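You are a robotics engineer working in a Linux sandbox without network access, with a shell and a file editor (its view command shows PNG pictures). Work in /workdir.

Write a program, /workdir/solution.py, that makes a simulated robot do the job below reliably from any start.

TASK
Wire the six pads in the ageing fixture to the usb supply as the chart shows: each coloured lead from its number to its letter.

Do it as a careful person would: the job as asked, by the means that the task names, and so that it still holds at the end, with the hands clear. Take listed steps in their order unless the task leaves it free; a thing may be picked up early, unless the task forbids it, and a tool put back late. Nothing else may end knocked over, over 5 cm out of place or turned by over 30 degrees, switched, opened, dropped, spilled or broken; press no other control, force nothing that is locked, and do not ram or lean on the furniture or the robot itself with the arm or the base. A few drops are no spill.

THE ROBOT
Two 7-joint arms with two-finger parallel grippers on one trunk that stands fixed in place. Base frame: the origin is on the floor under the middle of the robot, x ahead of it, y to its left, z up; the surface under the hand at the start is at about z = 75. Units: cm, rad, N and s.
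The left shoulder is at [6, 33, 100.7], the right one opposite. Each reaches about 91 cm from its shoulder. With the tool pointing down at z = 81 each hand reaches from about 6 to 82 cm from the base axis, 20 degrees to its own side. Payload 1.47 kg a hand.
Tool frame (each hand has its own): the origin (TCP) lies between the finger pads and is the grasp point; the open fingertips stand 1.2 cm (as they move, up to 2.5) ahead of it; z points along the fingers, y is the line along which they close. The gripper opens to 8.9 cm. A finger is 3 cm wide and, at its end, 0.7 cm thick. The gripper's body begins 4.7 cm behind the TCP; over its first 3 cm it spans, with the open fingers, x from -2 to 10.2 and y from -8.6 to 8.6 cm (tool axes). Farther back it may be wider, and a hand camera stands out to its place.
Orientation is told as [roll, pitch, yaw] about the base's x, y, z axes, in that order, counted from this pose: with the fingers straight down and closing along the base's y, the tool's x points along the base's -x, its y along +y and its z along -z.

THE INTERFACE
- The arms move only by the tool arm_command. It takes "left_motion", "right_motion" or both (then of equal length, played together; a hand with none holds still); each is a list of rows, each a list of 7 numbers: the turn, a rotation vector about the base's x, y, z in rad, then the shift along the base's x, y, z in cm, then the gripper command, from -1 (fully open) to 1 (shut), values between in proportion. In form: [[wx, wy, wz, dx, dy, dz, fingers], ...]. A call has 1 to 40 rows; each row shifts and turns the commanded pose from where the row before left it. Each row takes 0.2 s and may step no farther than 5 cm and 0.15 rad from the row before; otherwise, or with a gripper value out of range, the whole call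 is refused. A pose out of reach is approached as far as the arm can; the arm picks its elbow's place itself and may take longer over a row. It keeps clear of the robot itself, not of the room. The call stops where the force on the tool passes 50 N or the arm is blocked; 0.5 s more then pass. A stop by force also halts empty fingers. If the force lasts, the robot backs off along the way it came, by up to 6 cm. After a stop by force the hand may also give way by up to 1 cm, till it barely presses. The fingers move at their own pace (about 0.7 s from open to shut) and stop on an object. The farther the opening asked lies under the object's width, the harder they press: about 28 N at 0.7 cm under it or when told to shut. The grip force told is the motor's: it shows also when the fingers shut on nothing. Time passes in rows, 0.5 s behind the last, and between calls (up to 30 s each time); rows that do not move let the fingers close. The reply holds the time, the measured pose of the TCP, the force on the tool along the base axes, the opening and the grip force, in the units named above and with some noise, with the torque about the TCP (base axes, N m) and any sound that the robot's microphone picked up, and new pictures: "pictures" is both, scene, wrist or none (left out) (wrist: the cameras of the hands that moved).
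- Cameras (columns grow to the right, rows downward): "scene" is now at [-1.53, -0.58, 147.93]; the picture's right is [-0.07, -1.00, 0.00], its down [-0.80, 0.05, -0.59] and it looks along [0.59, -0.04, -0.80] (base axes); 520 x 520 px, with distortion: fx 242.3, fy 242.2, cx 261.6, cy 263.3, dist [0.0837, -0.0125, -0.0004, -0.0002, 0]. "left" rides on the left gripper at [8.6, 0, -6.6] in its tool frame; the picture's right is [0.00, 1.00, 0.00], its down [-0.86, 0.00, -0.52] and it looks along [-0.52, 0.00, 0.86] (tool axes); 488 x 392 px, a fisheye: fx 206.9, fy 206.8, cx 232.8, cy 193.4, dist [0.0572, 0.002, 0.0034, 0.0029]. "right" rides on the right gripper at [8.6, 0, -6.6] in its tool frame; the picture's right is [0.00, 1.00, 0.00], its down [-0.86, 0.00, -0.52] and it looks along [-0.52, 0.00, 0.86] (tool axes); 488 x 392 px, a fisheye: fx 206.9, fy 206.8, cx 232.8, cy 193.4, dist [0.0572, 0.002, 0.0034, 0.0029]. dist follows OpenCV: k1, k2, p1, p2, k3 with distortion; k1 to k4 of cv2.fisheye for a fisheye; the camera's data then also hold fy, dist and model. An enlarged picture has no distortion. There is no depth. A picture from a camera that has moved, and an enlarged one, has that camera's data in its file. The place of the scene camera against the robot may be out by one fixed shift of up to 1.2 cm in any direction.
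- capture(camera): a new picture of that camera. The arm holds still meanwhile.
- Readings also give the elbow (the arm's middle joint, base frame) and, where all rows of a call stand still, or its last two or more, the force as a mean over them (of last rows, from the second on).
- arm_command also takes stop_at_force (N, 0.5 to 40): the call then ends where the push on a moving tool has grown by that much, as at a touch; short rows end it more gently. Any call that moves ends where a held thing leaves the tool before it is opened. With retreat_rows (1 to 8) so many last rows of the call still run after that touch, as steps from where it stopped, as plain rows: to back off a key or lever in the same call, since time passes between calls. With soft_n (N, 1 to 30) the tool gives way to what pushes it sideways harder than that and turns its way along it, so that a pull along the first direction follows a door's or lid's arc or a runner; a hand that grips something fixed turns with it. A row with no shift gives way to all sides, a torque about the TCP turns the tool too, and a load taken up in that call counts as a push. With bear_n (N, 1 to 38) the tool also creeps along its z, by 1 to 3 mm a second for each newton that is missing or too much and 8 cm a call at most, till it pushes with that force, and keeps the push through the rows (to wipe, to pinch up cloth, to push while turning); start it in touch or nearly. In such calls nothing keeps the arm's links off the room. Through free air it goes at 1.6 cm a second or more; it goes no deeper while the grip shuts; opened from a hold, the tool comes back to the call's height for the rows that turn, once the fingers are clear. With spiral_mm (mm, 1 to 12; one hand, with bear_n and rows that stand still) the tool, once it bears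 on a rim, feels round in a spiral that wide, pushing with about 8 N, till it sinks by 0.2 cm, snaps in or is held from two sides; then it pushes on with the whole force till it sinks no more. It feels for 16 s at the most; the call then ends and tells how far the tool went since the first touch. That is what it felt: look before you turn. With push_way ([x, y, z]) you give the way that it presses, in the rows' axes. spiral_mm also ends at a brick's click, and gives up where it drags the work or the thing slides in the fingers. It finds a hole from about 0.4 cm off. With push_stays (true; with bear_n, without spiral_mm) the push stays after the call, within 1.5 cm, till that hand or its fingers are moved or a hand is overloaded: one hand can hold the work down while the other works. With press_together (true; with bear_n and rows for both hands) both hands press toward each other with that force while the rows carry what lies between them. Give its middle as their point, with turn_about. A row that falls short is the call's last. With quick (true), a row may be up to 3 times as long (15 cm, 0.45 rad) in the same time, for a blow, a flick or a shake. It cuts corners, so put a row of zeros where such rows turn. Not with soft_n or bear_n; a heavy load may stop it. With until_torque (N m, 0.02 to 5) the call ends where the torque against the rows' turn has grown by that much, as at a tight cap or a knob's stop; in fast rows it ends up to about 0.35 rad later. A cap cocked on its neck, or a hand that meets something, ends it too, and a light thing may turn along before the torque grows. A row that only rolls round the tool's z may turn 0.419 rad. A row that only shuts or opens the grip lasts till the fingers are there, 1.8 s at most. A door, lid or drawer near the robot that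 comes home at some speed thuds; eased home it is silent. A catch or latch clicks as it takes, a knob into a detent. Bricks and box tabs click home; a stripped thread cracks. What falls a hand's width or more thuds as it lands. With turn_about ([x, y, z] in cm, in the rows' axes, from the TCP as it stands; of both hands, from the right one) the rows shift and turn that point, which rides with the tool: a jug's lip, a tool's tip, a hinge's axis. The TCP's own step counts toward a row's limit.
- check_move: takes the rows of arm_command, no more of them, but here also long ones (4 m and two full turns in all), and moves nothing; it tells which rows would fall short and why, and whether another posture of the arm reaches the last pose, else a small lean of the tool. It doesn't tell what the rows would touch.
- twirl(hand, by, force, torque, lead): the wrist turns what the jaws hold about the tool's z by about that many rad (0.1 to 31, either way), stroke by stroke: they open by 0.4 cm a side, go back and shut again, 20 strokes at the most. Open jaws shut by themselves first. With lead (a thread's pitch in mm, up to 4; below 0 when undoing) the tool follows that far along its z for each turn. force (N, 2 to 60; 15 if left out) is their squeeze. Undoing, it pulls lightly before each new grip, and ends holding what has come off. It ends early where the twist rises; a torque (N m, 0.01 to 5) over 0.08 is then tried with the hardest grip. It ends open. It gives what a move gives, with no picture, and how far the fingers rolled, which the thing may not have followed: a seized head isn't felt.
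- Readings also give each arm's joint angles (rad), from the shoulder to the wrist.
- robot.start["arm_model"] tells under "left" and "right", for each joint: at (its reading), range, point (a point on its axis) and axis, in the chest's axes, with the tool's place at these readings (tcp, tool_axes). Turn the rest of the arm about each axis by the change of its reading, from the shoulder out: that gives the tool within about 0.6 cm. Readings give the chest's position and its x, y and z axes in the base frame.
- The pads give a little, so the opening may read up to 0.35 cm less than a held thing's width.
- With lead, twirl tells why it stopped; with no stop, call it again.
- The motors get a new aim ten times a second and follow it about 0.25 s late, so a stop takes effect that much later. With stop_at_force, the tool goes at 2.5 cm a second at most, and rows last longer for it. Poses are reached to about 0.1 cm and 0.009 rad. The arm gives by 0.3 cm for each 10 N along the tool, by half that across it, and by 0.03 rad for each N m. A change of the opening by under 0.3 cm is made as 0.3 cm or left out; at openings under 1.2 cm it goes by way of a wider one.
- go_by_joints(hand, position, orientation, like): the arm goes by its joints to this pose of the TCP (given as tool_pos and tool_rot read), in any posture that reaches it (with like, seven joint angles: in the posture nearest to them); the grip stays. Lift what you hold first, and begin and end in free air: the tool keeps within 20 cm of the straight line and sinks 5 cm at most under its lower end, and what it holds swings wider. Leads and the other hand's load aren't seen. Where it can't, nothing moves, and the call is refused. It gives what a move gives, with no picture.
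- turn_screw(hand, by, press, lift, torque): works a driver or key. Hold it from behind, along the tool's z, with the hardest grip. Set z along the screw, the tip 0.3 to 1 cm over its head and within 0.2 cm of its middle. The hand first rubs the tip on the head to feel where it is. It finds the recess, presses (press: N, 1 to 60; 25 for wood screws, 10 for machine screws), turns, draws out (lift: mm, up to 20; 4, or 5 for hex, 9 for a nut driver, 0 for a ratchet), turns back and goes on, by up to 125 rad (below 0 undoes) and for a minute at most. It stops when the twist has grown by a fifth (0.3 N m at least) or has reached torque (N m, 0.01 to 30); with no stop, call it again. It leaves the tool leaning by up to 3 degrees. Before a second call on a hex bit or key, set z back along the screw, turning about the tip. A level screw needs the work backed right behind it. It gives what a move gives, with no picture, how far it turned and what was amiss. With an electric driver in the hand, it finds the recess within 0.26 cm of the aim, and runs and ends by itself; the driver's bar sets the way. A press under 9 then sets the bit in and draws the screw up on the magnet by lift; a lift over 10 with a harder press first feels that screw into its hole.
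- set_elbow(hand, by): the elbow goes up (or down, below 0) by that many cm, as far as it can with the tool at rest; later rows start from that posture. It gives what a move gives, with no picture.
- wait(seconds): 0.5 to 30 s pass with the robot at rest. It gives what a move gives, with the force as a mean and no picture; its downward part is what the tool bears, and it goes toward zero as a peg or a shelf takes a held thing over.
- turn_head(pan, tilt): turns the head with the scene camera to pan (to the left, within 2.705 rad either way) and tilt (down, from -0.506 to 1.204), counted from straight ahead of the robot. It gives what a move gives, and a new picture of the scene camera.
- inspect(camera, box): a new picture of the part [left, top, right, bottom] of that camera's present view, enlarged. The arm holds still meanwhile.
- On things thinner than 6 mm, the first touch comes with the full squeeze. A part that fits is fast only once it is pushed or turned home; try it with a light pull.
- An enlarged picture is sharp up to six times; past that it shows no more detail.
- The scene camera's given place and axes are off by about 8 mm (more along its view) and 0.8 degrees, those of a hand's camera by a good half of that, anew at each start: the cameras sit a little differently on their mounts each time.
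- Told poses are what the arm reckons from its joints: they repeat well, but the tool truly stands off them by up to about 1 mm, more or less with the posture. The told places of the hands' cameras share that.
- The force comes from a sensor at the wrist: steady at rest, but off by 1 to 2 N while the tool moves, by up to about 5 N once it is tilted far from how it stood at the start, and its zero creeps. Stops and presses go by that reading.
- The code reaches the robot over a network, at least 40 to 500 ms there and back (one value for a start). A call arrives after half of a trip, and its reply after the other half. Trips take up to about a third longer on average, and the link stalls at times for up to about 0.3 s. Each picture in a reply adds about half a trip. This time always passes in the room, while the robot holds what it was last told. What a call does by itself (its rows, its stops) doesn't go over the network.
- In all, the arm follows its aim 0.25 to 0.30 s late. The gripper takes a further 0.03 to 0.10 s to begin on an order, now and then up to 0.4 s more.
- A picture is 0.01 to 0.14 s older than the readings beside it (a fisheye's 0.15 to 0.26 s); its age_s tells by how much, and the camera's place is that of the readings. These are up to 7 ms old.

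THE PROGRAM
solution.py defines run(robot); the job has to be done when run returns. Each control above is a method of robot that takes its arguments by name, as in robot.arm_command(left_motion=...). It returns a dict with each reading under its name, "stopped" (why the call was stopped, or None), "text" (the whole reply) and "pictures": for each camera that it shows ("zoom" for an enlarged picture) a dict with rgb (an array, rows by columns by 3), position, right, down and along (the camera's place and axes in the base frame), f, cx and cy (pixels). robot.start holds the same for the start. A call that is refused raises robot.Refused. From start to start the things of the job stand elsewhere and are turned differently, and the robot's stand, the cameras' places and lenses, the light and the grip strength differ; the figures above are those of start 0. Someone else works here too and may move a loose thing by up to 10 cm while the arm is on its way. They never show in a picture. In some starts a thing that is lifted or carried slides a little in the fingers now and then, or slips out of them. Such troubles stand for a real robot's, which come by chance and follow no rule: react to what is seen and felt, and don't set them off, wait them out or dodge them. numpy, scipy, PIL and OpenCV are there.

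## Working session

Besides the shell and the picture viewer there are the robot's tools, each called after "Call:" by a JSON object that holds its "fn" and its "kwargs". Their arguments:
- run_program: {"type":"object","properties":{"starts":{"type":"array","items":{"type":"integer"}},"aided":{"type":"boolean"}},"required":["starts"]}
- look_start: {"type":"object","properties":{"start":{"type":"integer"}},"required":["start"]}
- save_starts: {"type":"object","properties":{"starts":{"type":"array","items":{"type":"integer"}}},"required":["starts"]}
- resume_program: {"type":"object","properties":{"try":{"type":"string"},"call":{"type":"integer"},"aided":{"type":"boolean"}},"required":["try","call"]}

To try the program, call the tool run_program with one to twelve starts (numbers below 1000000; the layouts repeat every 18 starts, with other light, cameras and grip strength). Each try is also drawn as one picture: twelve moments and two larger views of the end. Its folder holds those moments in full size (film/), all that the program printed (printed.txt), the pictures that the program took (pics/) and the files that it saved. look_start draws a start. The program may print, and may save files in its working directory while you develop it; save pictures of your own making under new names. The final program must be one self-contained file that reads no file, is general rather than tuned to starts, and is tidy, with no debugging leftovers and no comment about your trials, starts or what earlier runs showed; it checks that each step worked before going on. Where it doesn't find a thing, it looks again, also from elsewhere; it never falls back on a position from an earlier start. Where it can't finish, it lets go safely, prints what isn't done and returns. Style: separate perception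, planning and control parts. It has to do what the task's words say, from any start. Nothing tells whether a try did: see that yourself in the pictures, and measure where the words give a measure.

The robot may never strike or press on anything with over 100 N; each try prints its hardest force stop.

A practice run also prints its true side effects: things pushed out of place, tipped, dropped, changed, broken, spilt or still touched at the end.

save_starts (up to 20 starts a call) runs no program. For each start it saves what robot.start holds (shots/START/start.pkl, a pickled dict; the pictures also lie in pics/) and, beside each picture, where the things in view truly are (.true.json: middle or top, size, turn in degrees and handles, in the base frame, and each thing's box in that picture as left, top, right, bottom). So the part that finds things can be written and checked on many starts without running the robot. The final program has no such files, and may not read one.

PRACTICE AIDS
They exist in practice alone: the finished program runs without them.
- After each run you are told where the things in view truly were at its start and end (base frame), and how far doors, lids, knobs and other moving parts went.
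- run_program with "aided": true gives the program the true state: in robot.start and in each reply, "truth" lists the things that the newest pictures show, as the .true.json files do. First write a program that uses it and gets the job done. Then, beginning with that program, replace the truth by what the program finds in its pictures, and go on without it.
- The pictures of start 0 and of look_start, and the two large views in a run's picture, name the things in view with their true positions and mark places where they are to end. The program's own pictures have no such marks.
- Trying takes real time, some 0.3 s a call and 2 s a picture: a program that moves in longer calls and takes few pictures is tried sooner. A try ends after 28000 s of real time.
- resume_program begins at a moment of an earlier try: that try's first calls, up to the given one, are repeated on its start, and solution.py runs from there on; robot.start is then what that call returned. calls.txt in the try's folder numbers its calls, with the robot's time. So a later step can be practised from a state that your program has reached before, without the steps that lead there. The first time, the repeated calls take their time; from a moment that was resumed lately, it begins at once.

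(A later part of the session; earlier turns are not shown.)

```bash
cd /workdir && cat src/50_control.py src/60_survey.py
```

```text
# =============================================================================
# Control
# =============================================================================

STIFFNESS = np.array([[25.0, 0.0, -9.5], [0.0, 13.0, 0.0], [-9.5, 0.0, 17.0]])   # N/cm: outward, sideways, up


class Rig:
    """The robot with its last readings and the errors of its cameras."""

    def __init__(self, robot):
        self.robot = robot
        self.readings = dict(robot.start)
        self.errors = {camera: np.zeros(6) for camera in ("scene", "left", "right")}
        self.sounds = []
        self.lenses = dict(robot.start["pictures"])
        self.arms = {hand: Arm(self, hand) for hand in SIDE}

    def call(self, control, **arguments):
        reply = getattr(self.robot, control)(**arguments)
        self.readings.update(reply)
        self.sounds += re.findall(r"heard: (.*)", reply["text"])
        if re.findall(r"heard: (?!snap)", reply["text"]) or reply.get("stopped") and not arguments.get("stop_at_force"): log('  !!', reply.get('time'), control, re.findall(r"heard: (.*)", reply["text"]), reply.get("stopped")) #DBG
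        return reply

    def heard(self, sound):
        """Whether that sound came since it was last asked about."""
        others = [other for other in self.sounds if sound not in other]
        came, self.sounds = len(others) < len(self.sounds), others
        return came

    def park(self):
        for arm in self.arms.values():
            arm.park()

    def capture(self, camera):
        return View(self.call("capture", camera=camera)["pictures"][camera], self.errors[camera])

    def wide_view(self, camera):
        """The camera as it stands now, without a new picture."""
        lens = self.lenses[camera]
        if camera in self.arms:
            pose = self.arms[camera].pose
            right, down, along = np.array([[0, 1, 0], [-0.855, 0, -0.518], [-0.518, 0, 0.855]]) @ pose.axes().T
            lens = {**lens, "right": right, "down": down, "along": along,
                    "position": pose.position + pose.axes() @ CAMERA_MOUNT}
        return View(lens, self.errors[camera])

    def enlarge(self, camera, points):
        """An enlarged picture that takes in the points."""
        wide = self.wide_view(camera)
        pixels = wide.project(np.reshape(points, (-1, 3)))
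        size = np.array(wide.rgb.shape[1::-1])
        half = np.clip(np.ptp(pixels, axis=0).max() / 2, size.max() / 13, size.min() / 2 - 1)
        middle = np.clip((pixels.min(0) + pixels.max(0)) / 2, half, size - 1 - half)
        box = [int(v) for v in (*(middle - half), *(middle + half))]
        return View(self.call("inspect", camera=camera, box=box)["pictures"]["zoom"], self.errors[camera])


class Arm:
    """Moves one hand through poses and works its fingers."""

    REST_JOINTS = (0.6, -1.12, -0.75, 2.3, -0.67, 1.77, -2.78)

    def __init__(self, rig, hand):
        self.rig, self.hand = rig, hand
        self.fingers = -1.0
        self.rest = Pose(np.array([28.0, 52.0 * SIDE[hand], 105.0]), 0.3 * SIDE[hand])

    def reading(self, name):
        return np.array(self.rig.readings[f"{self.hand}_{name}"], float)

    @property
    def pose(self):
        position, (roll, pitch, yaw) = self.reading("tool_pos"), self.reading("tool_rot")
        about = bearing(self.hand, position) + SIDE[self.hand] * (np.pi + self.reading("joint angles")[6])
        return Pose(position, about + wrap(yaw - about), pitch, roll)

    def rows(self, poses, step):
        """Rows from the present pose through the given ones."""
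        rows, last = [], self.pose
        for pose in poses:
            start, change = last.vector(), pose.vector() - last.vector()
            count = int(max(np.linalg.norm(change[:3]) / step, np.abs(change[3:]).sum() / 0.145)) + 1
            for i in range(count):
                before, after = (tool_axes(*(start + change * k / count)[3:]) for k in (i, i + 1))
                turn = Rotation.from_matrix(after @ before.T).as_rotvec()
                rows.append([*turn.tolist(), *(change[:3] / count).tolist(), self.fingers])
            last = pose
        return rows

    def still(self, count):
        return [[0.0] * 6 + [self.fingers]] * count

    def play(self, rows, **options):
        """Plays rows, up to the first stop; returns the last reply."""
        for first in range(0, len(rows), 40):
            reply = self.rig.call("arm_command", **{f"{self.hand}_motion": rows[first:first + 40]}, **options)
            if reply["stopped"]:
                break
        return reply

    def move(self, *poses, step=4.5, settle=0, **options):
        """Goes through the poses; tells whether the hand got to the last one."""
        reply = self.play(self.rows(poses, step) + self.still(settle), **options)
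        miss = self.pose.vector() - poses[-1].vector()
        return not reply["stopped"] and np.linalg.norm(miss[:3]) < 0.6 and np.abs(miss[3:]).max() < 0.05

    def settle(self, pose):
        """Goes to a pose close by, as exactly as the arm can."""
        for _ in range(4):
            self.move(pose, step=1.0, settle=1)
            if np.abs(self.pose.position - pose.position).max() < 0.05:
                break

    def feel(self, way, force, step=0.1):
        """Creeps along a way till the push has grown by the force; tells whether it did."""
        count = int(np.linalg.norm(way) / step) + 1
        rows = [[0.0, 0.0, 0.0, *(way / count).tolist(), self.fingers]] * count
        return bool(self.play(rows + self.still(1), stop_at_force=force)["stopped"])

    def press(self, force, shift=0.0):
        """Shifts the arm's aim, and further by as much as adds that force against something firm."""
        yaw = bearing(self.hand, self.pose.position)
        axes = np.array([heading(yaw), across(yaw), UP])
        shift = shift + np.linalg.solve(STIFFNESS, axes @ force) @ axes
        count = int(np.linalg.norm(shift) / 0.35) + 1
        self.play([[0.0, 0.0, 0.0, *(shift / count).tolist(), self.fingers]] * count + self.still(2))

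    def rock(self, turn, point):
        """Turns the tool a little about a point, which is given in the tool frame."""
        rows = [[*(turn / 5).tolist(), 0.0, 0.0, 0.0, self.fingers]] * 5
        self.play(rows + self.still(2), turn_about=(self.pose.axes() @ point).tolist())

    @property
    def force(self):
        return self.reading("wrist_force")

    @property
    def opening(self):
        return float(self.reading("gripper_width"))

    def set_opening(self, width):
        """Sets the opening that the next rows ask for."""
        self.fingers = float(np.clip(1 - 2 * width / FULL_OPENING, -1, 1))

    def grip(self, width):
        self.set_opening(width)
        self.play(self.still(1))

    def park(self):
        """Takes the hand to its place of rest, with the elbow out and the wrist unwound."""
        pose = self.pose
        if np.linalg.norm(pose.position - self.rest.position) > 1 and (pose.position[2] < 100 or abs(pose.yaw) < np.pi):
            self.move(replace(pose, position=pose.position * [1, 1, 0] + max(pose.position[2], 88) * UP), self.rest)
        if np.abs(self.reading("joint angles") - self.REST_JOINTS).max() > 0.6:
            self.rig.call("go_by_joints", hand=self.hand, position=self.rest.position.tolist(),
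                          orientation=[0.0, 0.0, self.rest.yaw], like=list(self.REST_JOINTS))


class Unfinished(Exception):
    """The job can't go on."""


def survey_panels(rig):
    """Finds the supply and the fixture with the head camera; also gives its close views of them."""
    for x, y in ((68, -5), (58, 5), (76, -15), (62, 20), (62, -30), (50, -5)):
        wide = rig.enlarge("scene", box_corners(np.array([x, y, 82.0]), (30, 90, 14)))
        panels = find_panels(wide)
        if len(panels) == 2:
            return panels, wide
    raise Unfinished("the supply and the fixture were not found")


def survey_chart(rig, panels, wide):
    """For each colour and kind of plug, the index of its socket."""
    middle = (panels[0].centre + panels[1].centre) / 2
    for attempt in range(6):
        views = [rig.enlarge("scene", box_corners(panel.centre, (4, 30, 8))) for panel in panels]
        bars = find_bars(wide.rgb)
        if bars is not None:
            ends = wide.position + 100 * wide.rays(bars.reshape(-1, 2))
            close = rig.enlarge("scene", ends.mean(0) + (ends - ends.mean(0)) * (2.1 + 0.15 * attempt))
            chart = read_chart(close.rgb)
            if chart:
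                orders = [match_signs([signs[k] for signs in chart.values()], read_labels(views[k], panels[k]))
                          for k in (0, 1)]
                if all(order is not None for order in orders):
                    return {(colour, kind): int(index) for kind, order in zip((WIDE, SMALL), orders)
                            for colour, index in zip(chart, order)}, views
        wide = rig.enlarge("scene", box_corners(middle + [20, 0, 15], (20, 60 + 10 * attempt, 30)))
    raise Unfinished("the chart could not be read")


def calibration_poses(hand, panel):
    """Poses from which a hand's camera sees a panel from different sides."""
    side = SIDE[hand]
    for back, aside, up, yaw, pitch, roll in ((11, 2, 10, 0.15, -0.35, 0.0), (7, -5, 6, 0.15, 0.0, 0.0),
                                             (8, 0, 8, 0.5, -0.1, -0.4), (9, -3, 8, 0.3, -0.1, 0.4),
                                             (10, 0, 7, 0.9, 0.0, 0.0), (13, 4, 8, 1.6, 0.0, 0.0)):
        position = panel.centre - back * heading(panel.yaw) + side * aside * across(panel.yaw) + up * UP
        yield Pose(position, panel.yaw + side * yaw, pitch, side * roll)


def calibrate(rig, panels, head_views):
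    """Measures the panels with the hands' cameras, and each camera's error by them."""
    def sight(index, panel, reach):
        found = [(hand, picture, index, find_slots(View(picture, rig.errors[hand]), panel, reach))
                 for hand, picture in shots]
        return [sighting for sighting in found if len(sighting[3]) >= 2]

    head_sightings = [("scene", view.picture, index, find_slots(view, panels[index], 1.0))
                      for index, view in enumerate(head_views)]
    spacing = np.linalg.norm(panels[0].centre - panels[1].centre)
    panels, shots = list(panels), []
    for hand, arm in rig.arms.items():
        own = max((0, 1), key=lambda index: panels[index].centre[1] * SIDE[hand])
        views = []
        for pose in calibration_poses(hand, panels[own]):
            arm.move(pose, settle=1)
            views.append(rig.capture(hand))
        arm.park()
        panels[own] = find_again(views[0], panels[own])
        shots += [(hand, view.picture) for view in views]
    for reach in (1.8, 0.8, 0.5):
        if reach == 0.5:
            panels = [max(panel.with_neighbours(), key=lambda row: sum(len(s[3]) for s in sight(0, row, reach)))
                      for panel in panels]
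        sightings = sight(0, panels[0], reach) + sight(1, panels[1], reach)
        panels, rig.errors, misfit = adjust(sightings, panels, rig.errors, (0.015, 0.7), True)
    log([len(s[3]) for s in sightings], [[*p.centre.round(2).tolist(), round(p.yaw, 3)] for p in panels], '%.3f' % misfit, spacing) #DBG
    if misfit > 0.1 or abs(np.linalg.norm(panels[0].centre - panels[1].centre) - spacing) > 2.0:
        raise Unfinished("the sockets could not be measured")
    _, rig.errors, misfit = adjust(head_sightings, panels, rig.errors, (0.015, 0.9), False)
    log([len(s[3]) for s in head_sightings], {k: v.round(4).tolist() for k, v in rig.errors.items()}, misfit) #DBG
    return panels
```

```bash
cd /workdir && cat src/70_job.py dbg.py build.sh sm.py
```

```text
class Seating:
    """Pushes a held plug into its socket by feel; tip is where its end is in the tool frame."""

    SEARCH = sorted(product((0, -0.15, 0.15), (0, 0.24, -0.24, 0.48, -0.48, 0.72)),
                    key=lambda spot: np.hypot(spot[0] / 0.08, (spot[1] - 0.03) / 0.26))

    def __init__(self, arm, held, socket):
        self.arm, self.kind, self.socket = arm, held.plug.kind, socket
        self.tip = held.centre - [self.kind.length / 2 + self.kind.tip_length, 0, 0]
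        self.level = replace(socket, roll=held.roll)
        self.forward = heading(socket.yaw)
        self.rest = arm.force

    def place(self):
        """How deep in the slot the plug's end is, how far to its left and over it."""
        pose = self.arm.pose
        return self.socket.offset(pose.position + pose.axes() @ self.tip)

    def aimed(self, before, aside=0.0, up=0.0):
        """The pose that has the plug's end this far before the slot, beside it and over it."""
        return self.level.shifted(-before * self.forward + aside * across(self.socket.yaw) + (up - 0.03) * UP
                                  - self.level.axes() @ self.tip)

    def bear(self, push, shift=0.0):
        """Makes the load on the plug a straight push of this size."""
        self.arm.press(push * self.forward + self.arm.force - self.rest, shift)
        log('  bear', push, self.place().round(2), (self.arm.force - self.rest).round(1), self.arm.reading('wrist_torque'), self.arm.opening, self.arm.rig.sounds) #DBG

    def touch_face(self):
        """Finds how far the plug stands out of the fingers, by a touch over the slot."""
        arm = self.arm
        if not arm.move(self.aimed(1.2, 0, 1.0), step=0.5, stop_at_force=5.0):
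            return False
        touched = arm.feel(2.8 * self.forward, 2.5, step=0.15)
        slid = self.place()[0]
        log('  touch %.2f' % slid, touched) #DBG
        self.tip = self.tip + [slid, 0, 0]
        arm.move(arm.pose.shifted(-0.3 * self.forward))
        return touched and slid > -1.0 and -self.tip[0] > FINGER_WIDTH / 2 + self.kind.tip_length - 0.05

    def push_home(self):
        """Pushes harder step by step, rocking the plug if it binds; tells whether it snapped in."""
        arm = self.arm
        for push, rock in ((15, 0), (17, 0), (19, 0), (20, 0), (20, -0.1), (21, 0.18), (22, -0.26), (24, 0)):
            if arm.rig.heard("snap"):
                return True
            if self.place()[0] > self.kind.tip_length + 0.3:
                return False
            if rock:
                arm.rock(rock * across(self.socket.yaw), self.tip)
            self.bear(push)
        return arm.rig.heard("snap")

    def holds_fast(self):
        """Tries the plug with a light pull."""
        depth = self.place()[0]
        self.bear(-2.5)
        return self.place()[0] > depth - 0.2

    def run(self):
        """Tells whether the plug is seated; if not, it is held clear of the socket."""
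        arm, jams = self.arm, 0
        if not self.touch_face():
            return False
        arm.rig.heard("snap")
        for aside, up in self.SEARCH:
            arm.settle(self.aimed(0.3, aside, up))
            self.rest = arm.force
            log('  probe', aside, up, self.place().round(2)) #DBG
            self.bear(12, -self.place()[0] * self.forward)
            entered = self.place()[0] > 0.08
            if entered and self.push_home() and self.holds_fast():
                return True
            if entered or (aside, up) == (0, 0.45): arm.rig.enlarge(arm.hand, box_corners(self.socket.position - 1.5 * self.forward, (5, 3, 2))) #DBG
            arm.press(arm.force - self.rest, -(self.place()[0] + 0.3) * self.forward)
            jams += entered
            if arm.opening < 0.5 or jams == 2 or entered and not self.touch_face():
                break
        return False


class Job:
    """Wires the leads one plug at a time, looking at the table anew before each."""

    def __init__(self, rig, bench):
        self.rig, self.bench = rig, bench
        self.tries = defaultdict(list)

    def overview(self):
        panels = self.bench.panels
        middle = (panels[0].centre + panels[1].centre) / 2 * [1, 1, 0] + [-17, 0, TABLE_Z]
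        views = [self.rig.enlarge("scene", box_corners(middle + [0, y, 0], (38, 48, 0))) for y in (-23, 23)]
        for colour, kind in list(self.bench.seated):
            if any(self.bench.wiring[colour, kind] in find_slots(view, panels[kind is SMALL], 0.5) for view in views):
                log('  OUT', colour, kind.name) #DBG
                self.bench.seated.remove((colour, kind))
        return TableMap(views, panels, middle, (42, 110), 0.08)

    def find_plugs(self, table):
        """The loose plugs; the hands' cameras look for one that is missing, once it is needed."""
        bench = self.bench
        plugs = [plug for colour in COLOURS for plug in table.plugs(colour, bench.loose_kinds(colour))]
        wanted = [end for end in bench.wiring if end not in bench.seated and end not in [plug.end for plug in plugs]
                  and (not plugs or len(bench.loose_kinds(end[0])) == 1)]
        found = []
        for hand, pose in search_poses(bench) if wanted else ():
            arm = self.rig.arms[hand]
            arm.move(pose, settle=1)
            other = TableMap([self.rig.capture(hand)], bench.panels, pose.position, (44, 44), 0.08)
            arm.park()
            found += [plug for colour, kind in wanted for plug in other.plugs(colour, [kind], 0.35)]
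            log('  *search', [describe(p) for p in found]) #DBG
            if all(any(plug.end == end and plug.fit > 0.9 for plug in found) for end in wanted):
                break
        best = {plug.end: plug for plug in sorted(found, key=lambda plug: plug.fit)}
        return plugs + list(best.values())

    def look_closely(self, arm, grip):
        """The grip, planned anew from the hand's own picture; None if the plug isn't there."""
        arm.set_opening(grip.opening)
        pose = look_pose(grip, self.bench)
        if not arm.move(pose.shifted([-4, 0, 3]), pose, settle=1):
            return None
        near = grip.plug.centre
        view = self.rig.enlarge(arm.hand, box_corners(near - 2 * heading(grip.plug.yaw), (13, 13, 0)))
        table = TableMap([view], self.bench.panels, near, (26, 26), 0.05)
        fits = [table.fit_plug(grip.plug.colour, kind, near) for kind in self.bench.loose_kinds(grip.plug.colour)]
        plug = max(fits, key=lambda plug: plug.score)
        log('  close', [describe(p) for p in fits]) #DBG
        if plug.fit < 0.4:
            return None
        around, tries = Surroundings(table, plug), self.tries[plug.end]
        purpose = MOVE if grip.only_to_move else self.bench.purpose(plug)
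        grip = plan_grip(around, self.bench, [arm.hand], tries, purpose)
        return grip and replace(grip, landing=plan_landing(around, grip, self.bench, tries))

    def reach_round(self, arm, grip):
        """Brings the open fingers to just over the lead; among other cords they come in shut."""
        hover = grip.hover()
        landing = grip.landing or hover
        arm.set_opening(0.0 if grip.landing else grip.opening)
        if not arm.move(landing.withdrawn(5.0), landing.withdrawn(1.5 if grip.landing else 0.5), step=3.0):
            return False
        if grip.landing:
            arm.feel(landing.position - arm.pose.position, 2.5, step=0.25)
            show(arm, '  landed %.2f' % (arm.pose.position[2] - landing.position[2])) #DBG
            hover = hover.shifted(max(arm.pose.position[2] - landing.position[2], 0.0) * UP)
            if not arm.move(hover, step=0.3, stop_at_force=3.0):
                show(arm, '  entry failed') #DBG
                return False
            arm.grip(grip.opening)
        arm.settle(hover.withdrawn(0.0 if grip.landing else 0.4))
        return True

    def take(self, arm, grip):
        """Lowers the fingers round the lead and shuts them; gives the width of what they hold."""
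        if not self.reach_round(arm, grip):
            return 0.0
        onto_table = grip.on_cord or grip.pose.roll != 0
        pose = grip.pose.withdrawn(-0.15 * onto_table)
        if grip.entry.any():
            arm.feel(pose.position + grip.entry - arm.pose.position, 2.5, step=0.2)
            show(arm, '  entered %.2f' % (arm.pose.position[2] - grip.pose.position[2])) #DBG
            rise = max(arm.pose.position[2] - grip.pose.position[2], 0.0) + 0.1 * onto_table
            if not arm.move(grip.pose.shifted(rise * UP), step=0.25, stop_at_force=4.0):
                show(arm, '  slide failed') #DBG
                return 0.0
        arm.feel(pose.position - arm.pose.position, 2.5, step=0.2)
        show(arm, '  down %.2f' % (arm.pose.position[2] - grip.pose.position[2])) #DBG
        arm.grip(0.0)
        show(arm, '  grip') #DBG
        if arm.opening > grip.plug.kind.width + 0.14 and not onto_table:
            arm.grip(arm.opening + 0.7)
            arm.settle(arm.pose.withdrawn(0.25))
            arm.grip(0.0)
            show(arm, '  high') #DBG
        if arm.opening < 0.6 and not grip.on_cord: arm.rig.enlarge(arm.hand, box_corners(grip.plug.centre, (7, 7, 0))) #DBG
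        return arm.opening

    def let_go(self, arm):
        if arm.fingers > 0:
            arm.grip(max(arm.opening + 0.7, 1.3))
        arm.move(arm.pose.withdrawn(5.0), step=1.5)

    def carry(self, arm, poses):
        """Carries the held lead through the poses, giving way to a snag; tells whether it got there."""
        width = arm.opening
        for pose in poses:
            arrived = (arm.move(pose, step=0.5, stop_at_force=3.5)
                       or abs(arm.opening - width) < 0.2 and arm.move(pose, step=0.25, stop_at_force=3.5))
            show(arm, '  carried') #DBG
            if not arrived or abs(arm.opening - width) > 0.2:
                return False
        return True

    def lay_down(self, arm, held, table):
        """Lays the held plug on a free spot, or failing that on the table below."""
        goal = plan_laying(arm.hand, arm.pose, held, table, self.bench)
        if goal is None or not self.carry(arm, carry_path(arm.pose, goal, self.bench)):
            here = carry_path(arm.pose, arm.pose, self.bench)[0]
            goal = replace(here, position=here.position * [1, 1, 0] + (TABLE_Z + FINGERTIP) * UP)
        if arm.opening > 0.5:
            arm.move(goal.shifted(1.2 * UP), step=0.5, stop_at_force=3.0)
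            arm.feel((goal.position[2] - arm.pose.position[2]) * UP, 2.5, step=0.2)
        show(arm, '  laid') #DBG

    def sweep(self, arm, sweep):
        """Brings the shut fingertips straight down behind a plug and draws it out from the box."""
        arm.set_opening(0.0)
        if (arm.move(sweep.pose.withdrawn(12.0).shifted(2.0 * UP), sweep.pose.withdrawn(6.0).shifted(3.0 * UP))
                and arm.move(sweep.pose.shifted(2.0 * UP), step=0.5, stop_at_force=4.0)):
            arm.settle(sweep.pose.shifted(1.3 * UP))
            arm.feel(-1.5 * UP, 2.5, step=0.2)
            show(arm, '  down %.2f' % (arm.pose.position[2] - sweep.pose.position[2])) #DBG
            if arm.pose.position[2] < sweep.pose.position[2] + 0.6:
                arm.move(arm.pose.shifted(sweep.way), step=0.3, stop_at_force=8.0)
                show(arm, '  swept') #DBG
                arm.move(arm.pose.shifted(0.6 * self.bench.forward))
        arm.move(arm.pose.shifted(2.0 * UP), arm.pose.withdrawn(8.0), step=1.5)

    def examine(self, arm, held):
        """The hold, with the plug's roll; the opening tells it where the plug is held square."""
        kind, pose = held.plug.kind, arm.pose
        if -0.14 < arm.opening - kind.width < 0.055:
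            return replace(held, roll=0.0)
        if arm.opening < kind.height + 0.08:
            return replace(held, roll=np.pi / 2)
        view = self.rig.enlarge(arm.hand, pose.position + box_corners(held.centre, (7, 4, 3)) @ pose.axes().T)
        roll = held_roll(view, pose, held, arm.opening) #DBG
        log('  *roll%d' % round(np.degrees(roll))) #DBG
        keep(view, hand=arm.hand, pose=pose.vector(), held=held.centre, flipped=held.flipped, colour=held.plug.colour, kind=kind.name, error=self.rig.errors[arm.hand], width=arm.opening) #DBG
        return replace(held, roll=held_roll(view, pose, held, arm.opening))

    def hand_over(self, giver, held):
        """Passes a plug to the other hand in the air; gives that hand's hold, or None."""
        taker = self.rig.arms[OTHER[giver.hand]]
        offer, take, taken = plan_handover(giver.hand, held, self.bench)
        upright = replace(offer, roll=0.0)
        if not self.carry(giver, carry_path(giver.pose, upright, self.bench)[:2] + [upright, offer]):
            return None
        giver.settle(offer)
        taker.set_opening(3.6)
        if taker.move(take.withdrawn(15.0), take.withdrawn(5.0)) and taker.move(take, step=0.3, stop_at_force=3.0):
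            taker.settle(take)
            taker.grip(0.0)
        show(taker, '  *passed') #DBG
        passed = held.plug.kind.is_gripped(taker.opening)
        leaving, staying = (giver, taker) if passed else (taker, giver)
        leaving.grip(3.0)
        leaving.move(leaving.pose.withdrawn(12.0), step=1.5)
        leaving.park()
        self.carry(staying, [replace(staying.pose, roll=0.0)])
        return taken if passed else None

    def seat(self, arm, held):
        """Carries the held plug to its socket and pushes it home; tells whether it is seated."""
        plug, bench = held.plug, self.bench
        seating = Seating(arm, held, bench.socket(*plug.end))
        fits = abs(held.roll) < 0.2 or abs(held.roll) < 0.9 and bench.is_clear(seating.aimed(-plug.kind.tip_length), 0.01)
        if not (fits and self.carry(arm, carry_path(arm.pose, seating.aimed(1.2), bench)) and seating.run()):
            if abs(held.roll) > 0.2:
                bench.rolled.add(plug.end)
            return False
        bench.rolled.discard(plug.end)
        bench.seated.add(plug.end)
        panel = bench.panels[plug.kind is SMALL]
        panel.centre = panel.centre + 0.6 * (held.roll == 0) * seating.place()[1] * across(panel.yaw)
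        return True

    def lift(self, arm, grip):
        """Lifts a gripped plug; gives the hold, and whether that is sure enough to go on with."""
        plug, taken = grip.plug, arm.pose
        freed = taken.withdrawn(0.3).shifted(grip.escape + 0.15 * np.linalg.norm(grip.escape) * UP)
        lifted = self.carry(arm, [freed, freed.withdrawn(CARRY_Z - freed.position[2])])
        held = Held(plug, (plug.centre - taken.position) @ taken.axes() * [1, 0, 1],
                    np.cos(taken.yaw - plug.yaw) < 0)
        if lifted:
            held = self.examine(arm, held)
            standing = span_across(plug.kind, taken.roll - held.roll + np.pi / 2)
            held.centre[2] -= (standing - plug.kind.height) / 2
        return held, lifted and taken.position[2] < grip.pose.position[2] + 0.45

    def deliver(self, arm, grip, table):
        """Takes a gripped plug to its socket, or else to where that will be easier."""
        held, sure = self.lift(arm, grip)
        if sure and grip.purpose == PASS:
            taken = self.hand_over(arm, held)
            sure = taken is not None
            if sure:
                arm = self.rig.arms[OTHER[arm.hand]]
                held = self.examine(arm, taken)
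        if not (sure and grip.purpose != MOVE and self.seat(arm, held)) and arm.opening > 0.5:
            self.lay_down(arm, held, table)
        return arm

    def handle(self, arm, grip, table):
        """Takes hold of a lead and does with it what the grip is for."""
        plug, width = grip.plug, self.take(arm, grip)
        if grip.on_cord:
            if abs(width - CORD) < 0.16:
                dragged = arm.pose.shifted(grip.escape)
                self.carry(arm, [arm.pose.withdrawn(0.5), dragged.withdrawn(1.0), dragged.withdrawn(0.1)])
        elif plug.kind.is_gripped(width):
            if width < plug.kind.width - 0.14:
                self.bench.rolled.add(plug.end)
            elif width < plug.kind.width + 0.14:
                self.bench.rolled.discard(plug.end)
            if grip.purpose in (MOVE, self.bench.purpose(plug)):
                arm = self.deliver(arm, grip, table)
        self.let_go(arm)

    def run(self):
        bench = self.bench
        for _ in range(90):
            if self.rig.readings['time'] > TIME_CAP: break #DBG
            table = self.overview()
            if len(bench.seated) == len(bench.wiring):
                return
            plugs = self.find_plugs(table)
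            action = plan_next(table, plugs, bench, self.tries)
            if action is None:
                raise Unfinished("no plug to take")
            log('%.0f' % self.rig.readings['time'], 'seated', len(bench.seated), 'seen', len(plugs), describe(action), self.rig.sounds) #DBG
            self.rig.sounds = [] #DBG
            arm = self.rig.arms[action.hand]
            if isinstance(action, Sweep):
                self.sweep(arm, action)
            else:
                grip = self.look_closely(arm, action)
                if grip:
                    log('  plan', describe(grip)) #DBG
                    self.handle(arm, grip, table)
                    action = grip
            self.tries[action.plug.end].append(action)
            self.rig.park()
        self.overview() #DBG


def run(robot):
    rig = Rig(robot)
    rig.park()
    panels, wide = survey_panels(rig)
    wiring, views = survey_chart(rig, panels, wide)
    job = Job(rig, Bench(calibrate(rig, panels, views), wiring))
    try:
        job.run()
    except Unfinished as trouble:
        print(trouble)
    finish(job) #DBG
_LOG=[]
TIME_CAP=1700
import pickle
_KEPT=[]
def keep(view,**k):
    n=sum(l[:1].isdigit() and ' seated ' in l for l in _LOG)-1; _KEPT.append(n); pickle.dump(dict(picture=view.picture,**k),open('hand%02d_%d.pkl'%(n,_KEPT.count(n)),'wb'))
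def log(*a):
    _LOG.append(' '.join(str(x) for x in a)); open('log.txt','w').write('\n'.join(_LOG)+'\n')
def describe(g):
    if isinstance(g,Plug): return '%s %s (%.1f %.1f) %.0fdeg s%.2f%s'%(g.kind.name,g.colour,*g.centre[:2],np.degrees(g.yaw),g.fit,'E'*g.on_edge)
    if isinstance(g,Sweep): return describe(g.plug)+' | %s SWEEP %s %s cost%.1f'%(g.hand[0],g.pose.vector().round(1),g.way.round(1),g.cost)
    return describe(g.plug)+' | %s %s%s off%.1f in%.0f yaw%.0f lean%.2f esc%.1f cost%.1f entry%s'%(g.hand[0],'direct' if g.purpose==SEAT else g.purpose.upper(),' CORD'*g.on_cord,(g.pose.position-g.plug.centre)@heading(g.plug.yaw),g.entry@heading(g.plug.yaw),np.degrees(g.pose.yaw),g.pose.roll,np.linalg.norm(g.escape),g.cost,'' if g.landing is None else g.hover().offset(g.landing.position)[:2].round(1))
def show(arm, tag=''):
    r=arm.rig.readings
    log(tag, '%.0fs'%r['time'], arm.pose.vector().round(2).tolist(), 'F', arm.reading('wrist_force').tolist(), 'w', arm.opening, arm.reading('grip_force'), (r['stopped'] or '')[:50])
def finish(job):
    print('seated',len(job.bench.seated),'actions',sum(not l.startswith(' ') and '|' in l for l in _LOG),'probes',sum(l.startswith('  probe') for l in _LOG),'pops',sum(l.startswith('  !!') and 'pop' in l for l in _LOG))
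#!/bin/bash
# usage: build.sh [extra file appended]
cd /workdir; cat src/*.py $1 > solution.py; python3 -m py_compile solution.py
import sys,re
def summarize(run,lo=0,hi=99):
    L=open(f'runs/{run}/log.txt').read().split('\n'); acts=[]
    for l in L:
        if re.match(r'\d+ seated',l): acts.append([l])
        elif acts: acts[-1].append(l)
    for i,a in enumerate(acts):
        if not lo<=i<=hi: continue
        h=a[0].split(); plan=next((l[7:] for l in a if l.startswith('  plan')),None)
        d=(plan or ' '.join(h[5:])); d=re.sub(r' cost\S+| \[\]$|entry\[ ?-?0\. +-?0\. +-?0\.\]|entry$| lean0.00| esc0.0| w1\.[36]| off-0\.[789]| in-?0|direct |deg','',d); d=re.sub(r'SWEEP \[.*','SWEEP',d); d=re.sub(r' +',' ',d); d=re.sub(r'\((-?\d+)\.\d (-?\d+)\.\d\) -?\d+',r'\1,\2',d); d=d.replace('small ','s').replace('wide ','w').replace(' | ',' ').replace('entry','L').replace('yaw','y'); d=re.sub(r' s1\.[1-9]\d(?!E)','',d)
        o=[]; last=None
        for l in a[1:]:
            w=l.split()
            if not w: continue
            if w[0]=='close' and not plan: o.append('close:'+l[8:60])
            elif w[0]=='down' and abs(float(w[1]))>0.1: o.append('dn'+w[1])
            elif w[0]=='entered' and abs(float(w[1]))>0.1: o.append('en'+w[1])
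            elif w[0]=='*passed': o.append('PASSED'+l.split(' w ')[1].split()[0])
            elif w[0]=='landed' and abs(float(w[1]))>0.1: o.append('ld'+w[1])
            elif w[0] in('grip','high'): o.append(w[0][0]+l.split(' w ')[1].split()[0])
            elif w[0]=='touch': o.append('t'+w[1]+('' if w[2]=='True' else '!'))
            elif w[0]=='probe': o.append('p')
            elif w[0]=='bear':
                if 'snap' in l: o.append('S'+w[1])
                elif w[1]=='24': o.append('JAM')
                elif w[1]=='-2.5': v=[float(x) for x in l[l.index('[')+1:l.index(']')].split()]; o.append('[%.2f %.2f]'%tuple(v[1:]) if max(map(abs,v[1:]))>0.12 else '')
            elif w[0]=='carried' and 'stopped' in l: o.append('SNAG'+re.search(r'F (\[.*?\])',l).group(1))
            elif w[0]=='carried' and float(l.split(' w ')[1].split()[0])<0.2: o.append('LOST')
            elif w[0]=='laid': v=eval(re.search(r'\[.*?\]',l).group(0)); o.append('laid(%.0f %.0f %.2f)'%(v[0],v[1],v[2]-77.55))
            elif w[0]=='!!': o.append('!!'+l[l.index('['):][:34])
            elif w[0] in('OUT','toppled','swept','entry','slide'): o.append(' '.join(w[:3 if w[0]=='OUT' else 1]))
            elif w[0].startswith('*'): o.append(l.strip())
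        s=' '.join(o); s=re.sub(r'(p )(p )+',lambda m:'p*%d '%(len(m.group(0))//2),s)
        print(i,h[0],'%s+%s'%(h[2],h[4]),d,'=>',s)
if __name__=='__main__':
    summarize(sys.argv[1],*map(int,sys.argv[2:]))
```

```bash
cd /workdir; for s in 1 8; do echo == $s; python3 sm.py 023_start$s; done
```

```text
== 1
0 46 0+12 wblue 55,-20 r MOVE y-282  => g1.63 laid(51 -20 0.12)
1 97 0+12 sblue 60,-21 r SWEEP => dn0.38 swept
2 133 0+12 sblue 59,-21 r SWEEP => dn-0.16 swept
3 165 0+12 swhite 58,-6 r MOVE off-0.2 y-95 lean0.17 L[0. 0.] => dn0.13 g1.32 laid(47 -14 0.50)
4 212 0+12 wwhite 54,-7 r off-0.7 in2 y-63 L[0. 0.] => slide
5 245 0+12 sblack 47,-6 r off-0.8 in4 y-129  => g1.32 t0.29 p S19 
6 325 1+11 wblack 52,-13 s0.41 l off-0.7 in1 y99 esc2.5 L[0. 3.] => ld-0.12 en0.49 dn0.45 g0.29
7 365 1+11 sred 57,-19 r MOVE off2.0 y-46  => g1.32 laid(48 -25 0.94)
8 409 1+11 wblack 34,-1 l off-0.7 y164  => g1.63 t0.17 p S19 
9 475 2+10 sred 48,-24 r off-1.4 in2 y-93 L[-0.9 -0.5] => en0.58 dn0.58 g1.27 laid(44 -20 0.71)
10 521 2+10 swhite 48,-24 r off-0.9 in1 y-102 L[0. 0.] => en0.60 dn0.58 g0.0
11 554 2+10 swhite 48,-23 r off-0.9 in2 y-104  => g1.32 t0.20 p S19 
12 622 3+9 wwhite 57,-30 r MOVE off2.2 y-88 lean0.17 L[0.9 0.5] => dn0.87 g0.0
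13 658 3+9 wwhite 58,-30 s0.73 r MOVE off2.2 y-88 lean0.17 esc2.5 L => close:['wide white (58.0 -30.7) -75deg s1.26']
14 672 3+9 wwhite 58,-30 s0.72 r MOVE off2.2 y-88 lean0.17 esc2.5 L => close:['wide white (58.0 -30.7) -76deg s1.25']
15 687 3+9 wwhite 58,-30 r MOVE off2.2 y-85 lean0.17 esc2.5 L[0.9 0.5] => dn0.27 g0.0
16 714 3+9 wred 55,-30 r MOVE off-1.0 in4 y-90 L[0. 0.] => en0.15 dn0.13 g1.63 SNAG[0.7, -1.0, -0.2] laid(51 -25 1.10) !!['pop'] None OUT black small
17 760 2+10 wwhite 60,-30 r SWEEP => dn-0.12 swept
18 793 2+9 wwhite 57,-31 r MOVE off2.2 y-82 lean0.17 esc2.5 L[ 1. -0.] => dn0.26 g0.0
19 823 2+9 wwhite 58,-31 r MOVE CORD off-8.2 y-73 esc6.0 L[ 0. -3.] => dn0.24 g0.0
20 854 2+10 sblack 53,-42 r off-0.9 in1 y-21 esc2.5 L[0. 0.] => en0.12 dn0.11 g1.32 t0.87 laid(49 -14 0.25)
21 925 2+10 sblack 49,-15 r off-1.4 in-1 y2 esc2.5  => g1.51 h1.4 *roll4 t0.42 p*3 S22 
22 1020 3+9 wblue 50,-20 l off-0.7 in1 y96  => g1.63 t0.20 p S17 
23 1082 4+8 sblue 56,-19 r off-1.4 in-1 y-248 lean-0.09 esc2.5 L[2.6 1.5] => en0.49 dn0.47 g0.0
24 1121 4+8 sblue 57,-20 r MOVE off-2.1 in-2 y-260 lean-0.17 L[3.5 2. ] => ld0.11 en0.30 dn0.31 g0.0
25 1164 4+8 sblue 59,-21 r SWEEP => dn0.65
26 1186 4+8 sblue 59,-21 s0.95 r SWEEP => dn0.23 swept
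27 1216 4+8 sblue 56,-21 s0.80 r off-0.9 in1 y-269 esc2.5 L => close:['small blue (56.4 -21.5) 94deg s0.25']
28 1238 4+8 sblue 56,-21 s0.81 r off-0.8 in1 y-270 esc2.5 L => close:['small blue (56.3 -21.5) 93deg s0.25']
29 1260 4+8 sred 56,-21 s0.79 r off-1.4 in-2 y-300 esc2.5 L[-0.9 -0.5] => en0.19 dn0.20 g0.29 *search ['small blue (54.4 -4.6) -105deg s0.65E'] *search ['small blue (54.4 -4.6) -105deg s0.65E'] *search ['small blue (54.4 -4.6) -105deg s0.65E', 'small blue (61.7 3.4) 13deg s0.48E'] *search ['small blue (54.4 -4.6) -105deg s0.65E', 'small blue (61.7 3.4) 13deg s0.48E']
30 1341 4+8 wred 49,-25 s0.85E r MOVE in-2 y-105 esc2.5 L[-0.5 0.9] => en0.14 dn0.16 g0.55 *search ['small blue (54.3 -4.7) -105deg s0.65E'] *search ['small blue (54.3 -4.7) -105deg s0.65E'] *search ['small blue (54.3 -4.7) -105deg s0.65E', 'small blue (61.7 3.4) 14deg s0.49E'] *search ['small blue (54.3 -4.7) -105deg s0.65E', 'small blue (61.7 3.4) 14deg s0.49E']
31 1407 4+8 sred 49,-28 r off-1.1 in-2 y-110 esc2.5 L[-0.9 0.5] => en0.45 dn0.45 g0.0
32 1439 4+7 sred 48,-30 r off-1.4 in5 y-101 L[ 0. -1.] => en0.14 slide
33 1469 4+8 sred 49,-29 r off-1.4 in-1 y-106 esc2.5 L[ 2. -0.] => en0.41 dn0.44 g1.51 h1.51 *roll-26 laid(52 -19 0.75)
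34 1522 4+8 worange 44,-18 r MOVE CORD off-7.2 y-76 esc6.0  => g0.29
35 1553 4+8 worange 45,-23 r off-1.3 in-1 y-270 esc2.5  => g1.63 t0.05 p S19 
36 1624 5+7 sorange 46,-16 r off-0.9 in3 y-263  => slide
37 1658 5+7 sorange 46,-16 r off-0.9 in2 y-264  => g1.32 t0.16 p S19 
== 8
0 45 0+12 sred 55,2 r MOVE off-1.7 y-101 lean0.17  => g1.37 *roll8 laid(46 5 0.31)
1 98 0+12 wred 50,3 l off-0.7 y259  => g1.65 t-0.18 p S19 [-0.08 0.21]
2 176 1+11 sred 45,6 r off-0.9 in1 y-94  => g1.32 t0.21 p S19 
3 232 2+10 sorange 46,-2 r off-0.8 y-268 L[0. 0.] => g1.32 t0.22 p S19 
4 302 3+9 worange 42,-2 l off-0.7 y93  => g1.65 t-0.12 p S19 
5 359 4+8 sblue 53,-9 l MOVE off-0.2 y102 lean-0.17  => dn-0.15 g0.0
6 384 4+8 wblue 49,-10 l MOVE y105  => g1.65 laid(41 -0 0.20)
7 427 4+8 sblue 54,-7 l SWEEP => dn-0.21 swept
8 458 4+8 sblue 50,-7 l off-0.9 y126  => g1.32 t-0.12 p*6 S19 [0.13 0.03]
9 536 5+7 wblue 40,0 l off-0.7 y107  => g1.65 t-0.15 p S19 
10 591 6+6 swhite 53,19 l MOVE off-0.1 y278 lean0.17  => g0.0
11 621 6+6 swhite 54,19 l SWEEP => dn-0.12 swept
12 650 6+6 wblack 34,14 r off-0.7 y-105  => g1.65 t0.27 p S19 
13 703 7+5 sblack 45,19 s0.69 l MOVE off-2.1 in-2 y263 esc2.5 L[0. 2.] => g0.0
14 743 7+5 sblack 45,20 s0.82 r off-1.2 in-2 y-99 esc2.5 L[1. 1.7] => g0.56
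15 774 7+5 sblack 45,18 s0.72 r off-1.4 in-1 y-78 esc2.5 L[1.5 2.6] => en0.50 dn0.21 g1.09
16 806 7+5 sblack 45,18 s0.94 l MOVE CORD off-8.7 y143 esc6.0  => dn-0.18 g0.28
17 835 7+5 sblack 44,25 l PASS off2.1 y116 esc2.5 L[-1. -1.7] => g1.32
18 874 7+5 sblack 44,25 l MOVE in-2 y297 esc2.5 L[0. 0.] => g1.32 laid(39 25 0.16)
19 926 7+5 sblack 41,24 r off-0.8 y-64  => g1.32 t0.18 p S19 
20 997 8+4 wwhite 46,17 l off-0.7 y269 L[0. 0.] => g1.65 t-0.04 p S19 
21 1055 9+3 swhite 51,16 r off-0.9 in4 y-126 lean0.09 L[-0. -2.] => g1.32 !!['pop'] None !!['pop'] None t1.42 laid(45 -18 0.32) !!['pop'] None OUT blue small OUT white wide OUT blue wide
22 1134 6+5 wblue 52,-13 s1.00 r MOVE off2.2 y-75 esc2.5 L[0. 0.] => dn0.22 g1.68 *roll6 laid(47 -5 0.35)
23 1176 6+6 wwhite 52,16 r MOVE y-235 lean-0.17  => g1.65 laid(44 18 0.20)
24 1228 6+6 sblue 54,-11 s1.09 l off-1.4 in-2 y34 lean-0.09 esc2.5 L[0. 0.] => en-0.13 dn-0.15 g1.32 t-0.24 p S19 [0.13 0.15]
25 1285 7+5 wblue 55,-10 l SWEEP => dn0.16 swept
26 1312 7+5 wblue 54,-10 l MOVE off1.2 y115 lean-0.17  => dn-0.11 g1.88 *roll-32 laid(47 -6 0.21)
27 1352 7+5 wblue 48,-8 s0.63 l off-0.7 in-2 y137 esc2.5 L[0. 0.] => ld0.40 en0.74 dn0.48 g0.0
28 1387 7+5 wblue 48,-7 s1.08 l off-0.7 in3 y154 L[-1. 0.] => ld0.37 entry
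29 1410 7+5 wblue 49,-7 s0.99 l off-1.0 in3 y151 L[-1. 1.7] => entry
30 1433 7+5 syellow 36,-5 l off-0.8 y65  => g1.32 t-0.12 p !![] stopped in row 3 (left hand): t
31 1485 7+5 syellow 52,2 l off-0.8 y60 L[0. 0.] => g1.32 t0.08 p S22 [0.01 0.13]
32 1554 8+4 wyellow 32,-3 l off-0.7 y56  => g1.65 t-0.20 p S19 
33 1613 9+3 wblue 49,-7 s0.91 l off-0.7 in5 y150 L[0. 0.] => g1.79 h0.95
34 1649 9+3 swhite 47,-19 r off-0.9 y-99  => g1.32 t0.25 p*3 S21 [-0.08 -0.21]
```

```bash
cd /workdir && for s in 16 14; do echo == $s; python3 sm.py 023_start$s | cut -c1-210; done
```

```text
== 16
0 43 0+12 sred 64,-13 r MOVE CORD off-5.2 y-36 esc6.0 L[0. 0.] => g0.32 SNAG[0.1, 0.0, 0.1]
1 85 0+12 sred 64,-9 r MOVE off1.1 y-87 lean0.17  => g1.36 *roll4 laid(56 -14 0.30)
2 127 0+12 sblue 62,-22 r off-0.8 y-257 lean-0.17  => g1.36 *roll-4 t0.17 p S20 
3 198 1+11 wblue 58,-22 r MOVE y-285  => g1.64 laid(56 5 0.17)
4 255 1+11 wblue 56,5 l off-0.7 y82 L[1. 0.] => g1.64 t0.20 p S19 
5 311 2+10 sred 56,-13 s1.05 r off-0.9 in2 y-93 L[0. 1.] => en0.15 slide
6 341 2+10 sred 56,-13 r off-0.9 y-97 esc2.5 L[0.5 0.9] => dn0.17 g1.28 t0.11 p S19 
7 396 3+9 wred 60,-13 r MOVE y-62  => g1.64 laid(54 -3 0.82)
8 436 3+9 wred 57,-2 l off-0.7 in5 y301  => g0.92 !!['pop'] None OUT red small
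9 479 2+10 swhite 63,-3 r MOVE y-84 lean0.17  => g1.36 *roll4 laid(58 -5 0.40)
10 524 2+10 wblack 45,0 r off-0.7 y-80  => g1.64 t0.25 p S17 
11 577 3+9 sblack 48,0 r off-0.9 in2 y-95  => g1.32 t0.19 p S19 
12 653 4+8 sred 63,-7 r off-0.9 y26  => g1.32 t0.01 p S19 
13 704 5+7 wred 55,7 r PASS off2.2 y-182 esc2.5 L[2. 0.] => dn0.82 g0.0
14 734 5+7 wred 54,5 r PASS off2.2 y-152 esc2.5 L[0. 0.] => ld0.68 dn0.32 g1.91 h1.95
15 768 5+7 wred 54,4 r PASS off2.2 y-151 esc2.5 L[ 1. -0.] => dn0.28 g0.17
16 798 5+7 wred 53,6 r PASS off2.2 y-153 L[1. 0.] => ld0.22 dn0.25 g1.64
17 829 5+7 wred 54,6 s1.04 l off-0.7 in3 y18 esc2.5 L[0.9 0.5] => en0.77 dn0.18 g1.89 h1.89 *roll22 t1.61 laid(55 12 0.53)
18 899 5+7 wred 53,11 r PASS off2.2 y-161 L[0. 0.] => ld0.53 dn0.73 g0.97 laid(51 14 1.18)
19 943 5+7 syellow 50,-8 r off-0.8 y-257  => g1.32 t0.03 p S19 
20 1003 6+6 wyellow 46,-9 l off-0.7 y109  => g1.64 t0.19 p S19 
21 1058 7+5 sorange 51,-17 r off-0.8 in2 y-288  => g1.28 t0.08 p S17 
22 1123 8+4 worange 50,-17 r off-0.7 y-254  => g1.64 t0.23 p S19 
23 1176 9+3 wwhite 58,0 l off-0.7 in5 y316  => en0.26 !!['pop'] None g1.64 t0.15 p S17  OUT black wide
24 1240 9+3 swhite 56,-5 s0.75 r off-0.8 in-2 y-146 esc2.5 L[-1. 0.] => g0.8
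25 1271 9+3 wblack 66,2 l SWEEP => dn0.77
26 1288 9+3 swhite 56,-5 s0.88E l MOVE in-1 y213 esc2.5 L[0. 0.] => g0.8 laid(49 -12 0.12)
27 1335 9+3 wblack 66,1 l SWEEP => dn0.78
28 1354 9+3 wblack 66,1 l SWEEP => dn0.77
29 1374 9+3 wblack 66,1 l SWEEP => dn0.77
30 1394 9+3 wblack 66,1 l SWEEP => dn0.77
31 1413 9+3 wblack 66,1 l SWEEP => dn0.78
32 1430 9+3 wblack 66,1 l SWEEP => dn0.76
33 1451 9+3 swhite 47,-10 l PASS off2.0 y62  => g1.28
34 1472 9+3 swhite 47,-11 r off-0.8 y-117  => g1.32 t0.36 p JAM t0.01 p JAM laid(57 -29 0.37)
35 1585 9+3 swhite 57,-29 r off-0.8 in1 y-14 esc2.5 L[0. 0.] => en0.17 g1.51 h1.51 t0.22 p S21 
36 1647 10+2 wblack 66,1 r MOVE off-1.9 in-2 y28 lean-0.17 esc2.5 L[-1. -0.] => g1.76 *roll2 laid(49 -13 0.25)
== 14
0 47 0+12 wwhite 55,-2 r MOVE y-76  => g1.64 laid(50 -3 0.18)
1 98 0+12 swhite 59,-1 r SWEEP => swept
2 135 0+12 syellow 46,-11 r off-0.8 y-278  => g1.31 t0.17 p S19 
3 203 1+11 wyellow 42,-10 l off-0.7 y82  => g1.64 t0.15 p S17 
4 268 2+10 sorange 50,-18 r off-0.8 in-1 y-269 esc2.5  => g1.31 t0.25 p S17 
5 336 3+9 worange 48,-15 l off-0.7 y86 esc2.5 L[0. 0.] => g1.64 t0.15 p S17 
6 403 4+8 wblue 56,-25 r MOVE off2.2 y-281 lean-0.09  => dn0.44 !![] stopped in row 1 (right hand):  g0.0
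7 436 4+8 wblue 57,-25 r MOVE off1.2 y-285 lean-0.17  => g1.73 *roll-8 laid(52 -25 0.38)
8 489 4+8 sblue 60,-25 r MOVE off-2.1 y-303 lean-0.17 L => close:['wide blue (60.0 -25.7) 58deg s0.81', 'small blue (
9 513 4+8 sblue 60,-25 r MOVE off-2.1 in-1 y-303 lean-0.17 L => close:['wide blue (60.0 -25.8) 58deg s0.80', 'small blue (
10 536 4+8 sblue 60,-25 r MOVE off-2.1 in-2 y-303 lean-0.17 L => close:['wide blue (60.0 -25.7) 58deg s0.80', 'small blue (
11 559 4+8 sblue 60,-25 r MOVE off-2.1 y-303 lean-0.17 L => close:['wide blue (60.0 -25.7) 58deg s0.81', 'small blue (
12 582 4+8 sblue 60,-25 r MOVE off-2.1 in-1 y-303 lean-0.17 L => close:['wide blue (60.0 -25.7) 58deg s0.79', 'small blue (
13 605 4+8 sblue 60,-25 r MOVE off-2.1 in-2 y-303 lean-0.17 L => close:['wide blue (59.9 -25.8) 58deg s0.79', 'small blue (
14 628 4+8 sblue 60,-25 r MOVE off-2.1 y-303 lean-0.17 L => close:['wide blue (60.0 -25.7) 58deg s0.81', 'small blue (
15 651 4+8 sblue 60,-25 r MOVE off-2.1 in-1 y-303 lean-0.17 L => close:['wide blue (60.0 -25.7) 58deg s0.80', 'small blue (
16 674 4+8 swhite 55,-2 r off-0.8 y-88  => g1.28 t0.08 p S19 
17 730 5+7 wwhite 47,-6 r off-0.7 y-56  => g1.64 t0.16 p S19 
18 782 6+6 wblack 37,4 r off-0.7 y-86  => g1.64 t0.18 p S19 
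19 839 7+5 sblack 42,4 r off-0.8 in3 y-110  => g1.28 t0.13 p S19 
20 918 8+4 wred 45,8 l off-0.7 y274  => g1.64 t0.19 p S19 
21 985 9+3 sred 52,7 s1.07 r off-0.8 in-2 y-108 esc2.5 L[2.6 1.5] => g1.28 t0.01 p S17 
22 1052 10+2 wblue 54,-24 r off-1.2 in-2 y-282 esc2.5 L[ 0.5 -0.9] => en0.44 dn0.17 g0.0
23 1088 10+2 wblue 55,-22 s1.09 r off-1.2 in-2 y-286 esc2.5 L[0. 0.] => g1.64 t0.22 p S22 [0.01 0.35]
```

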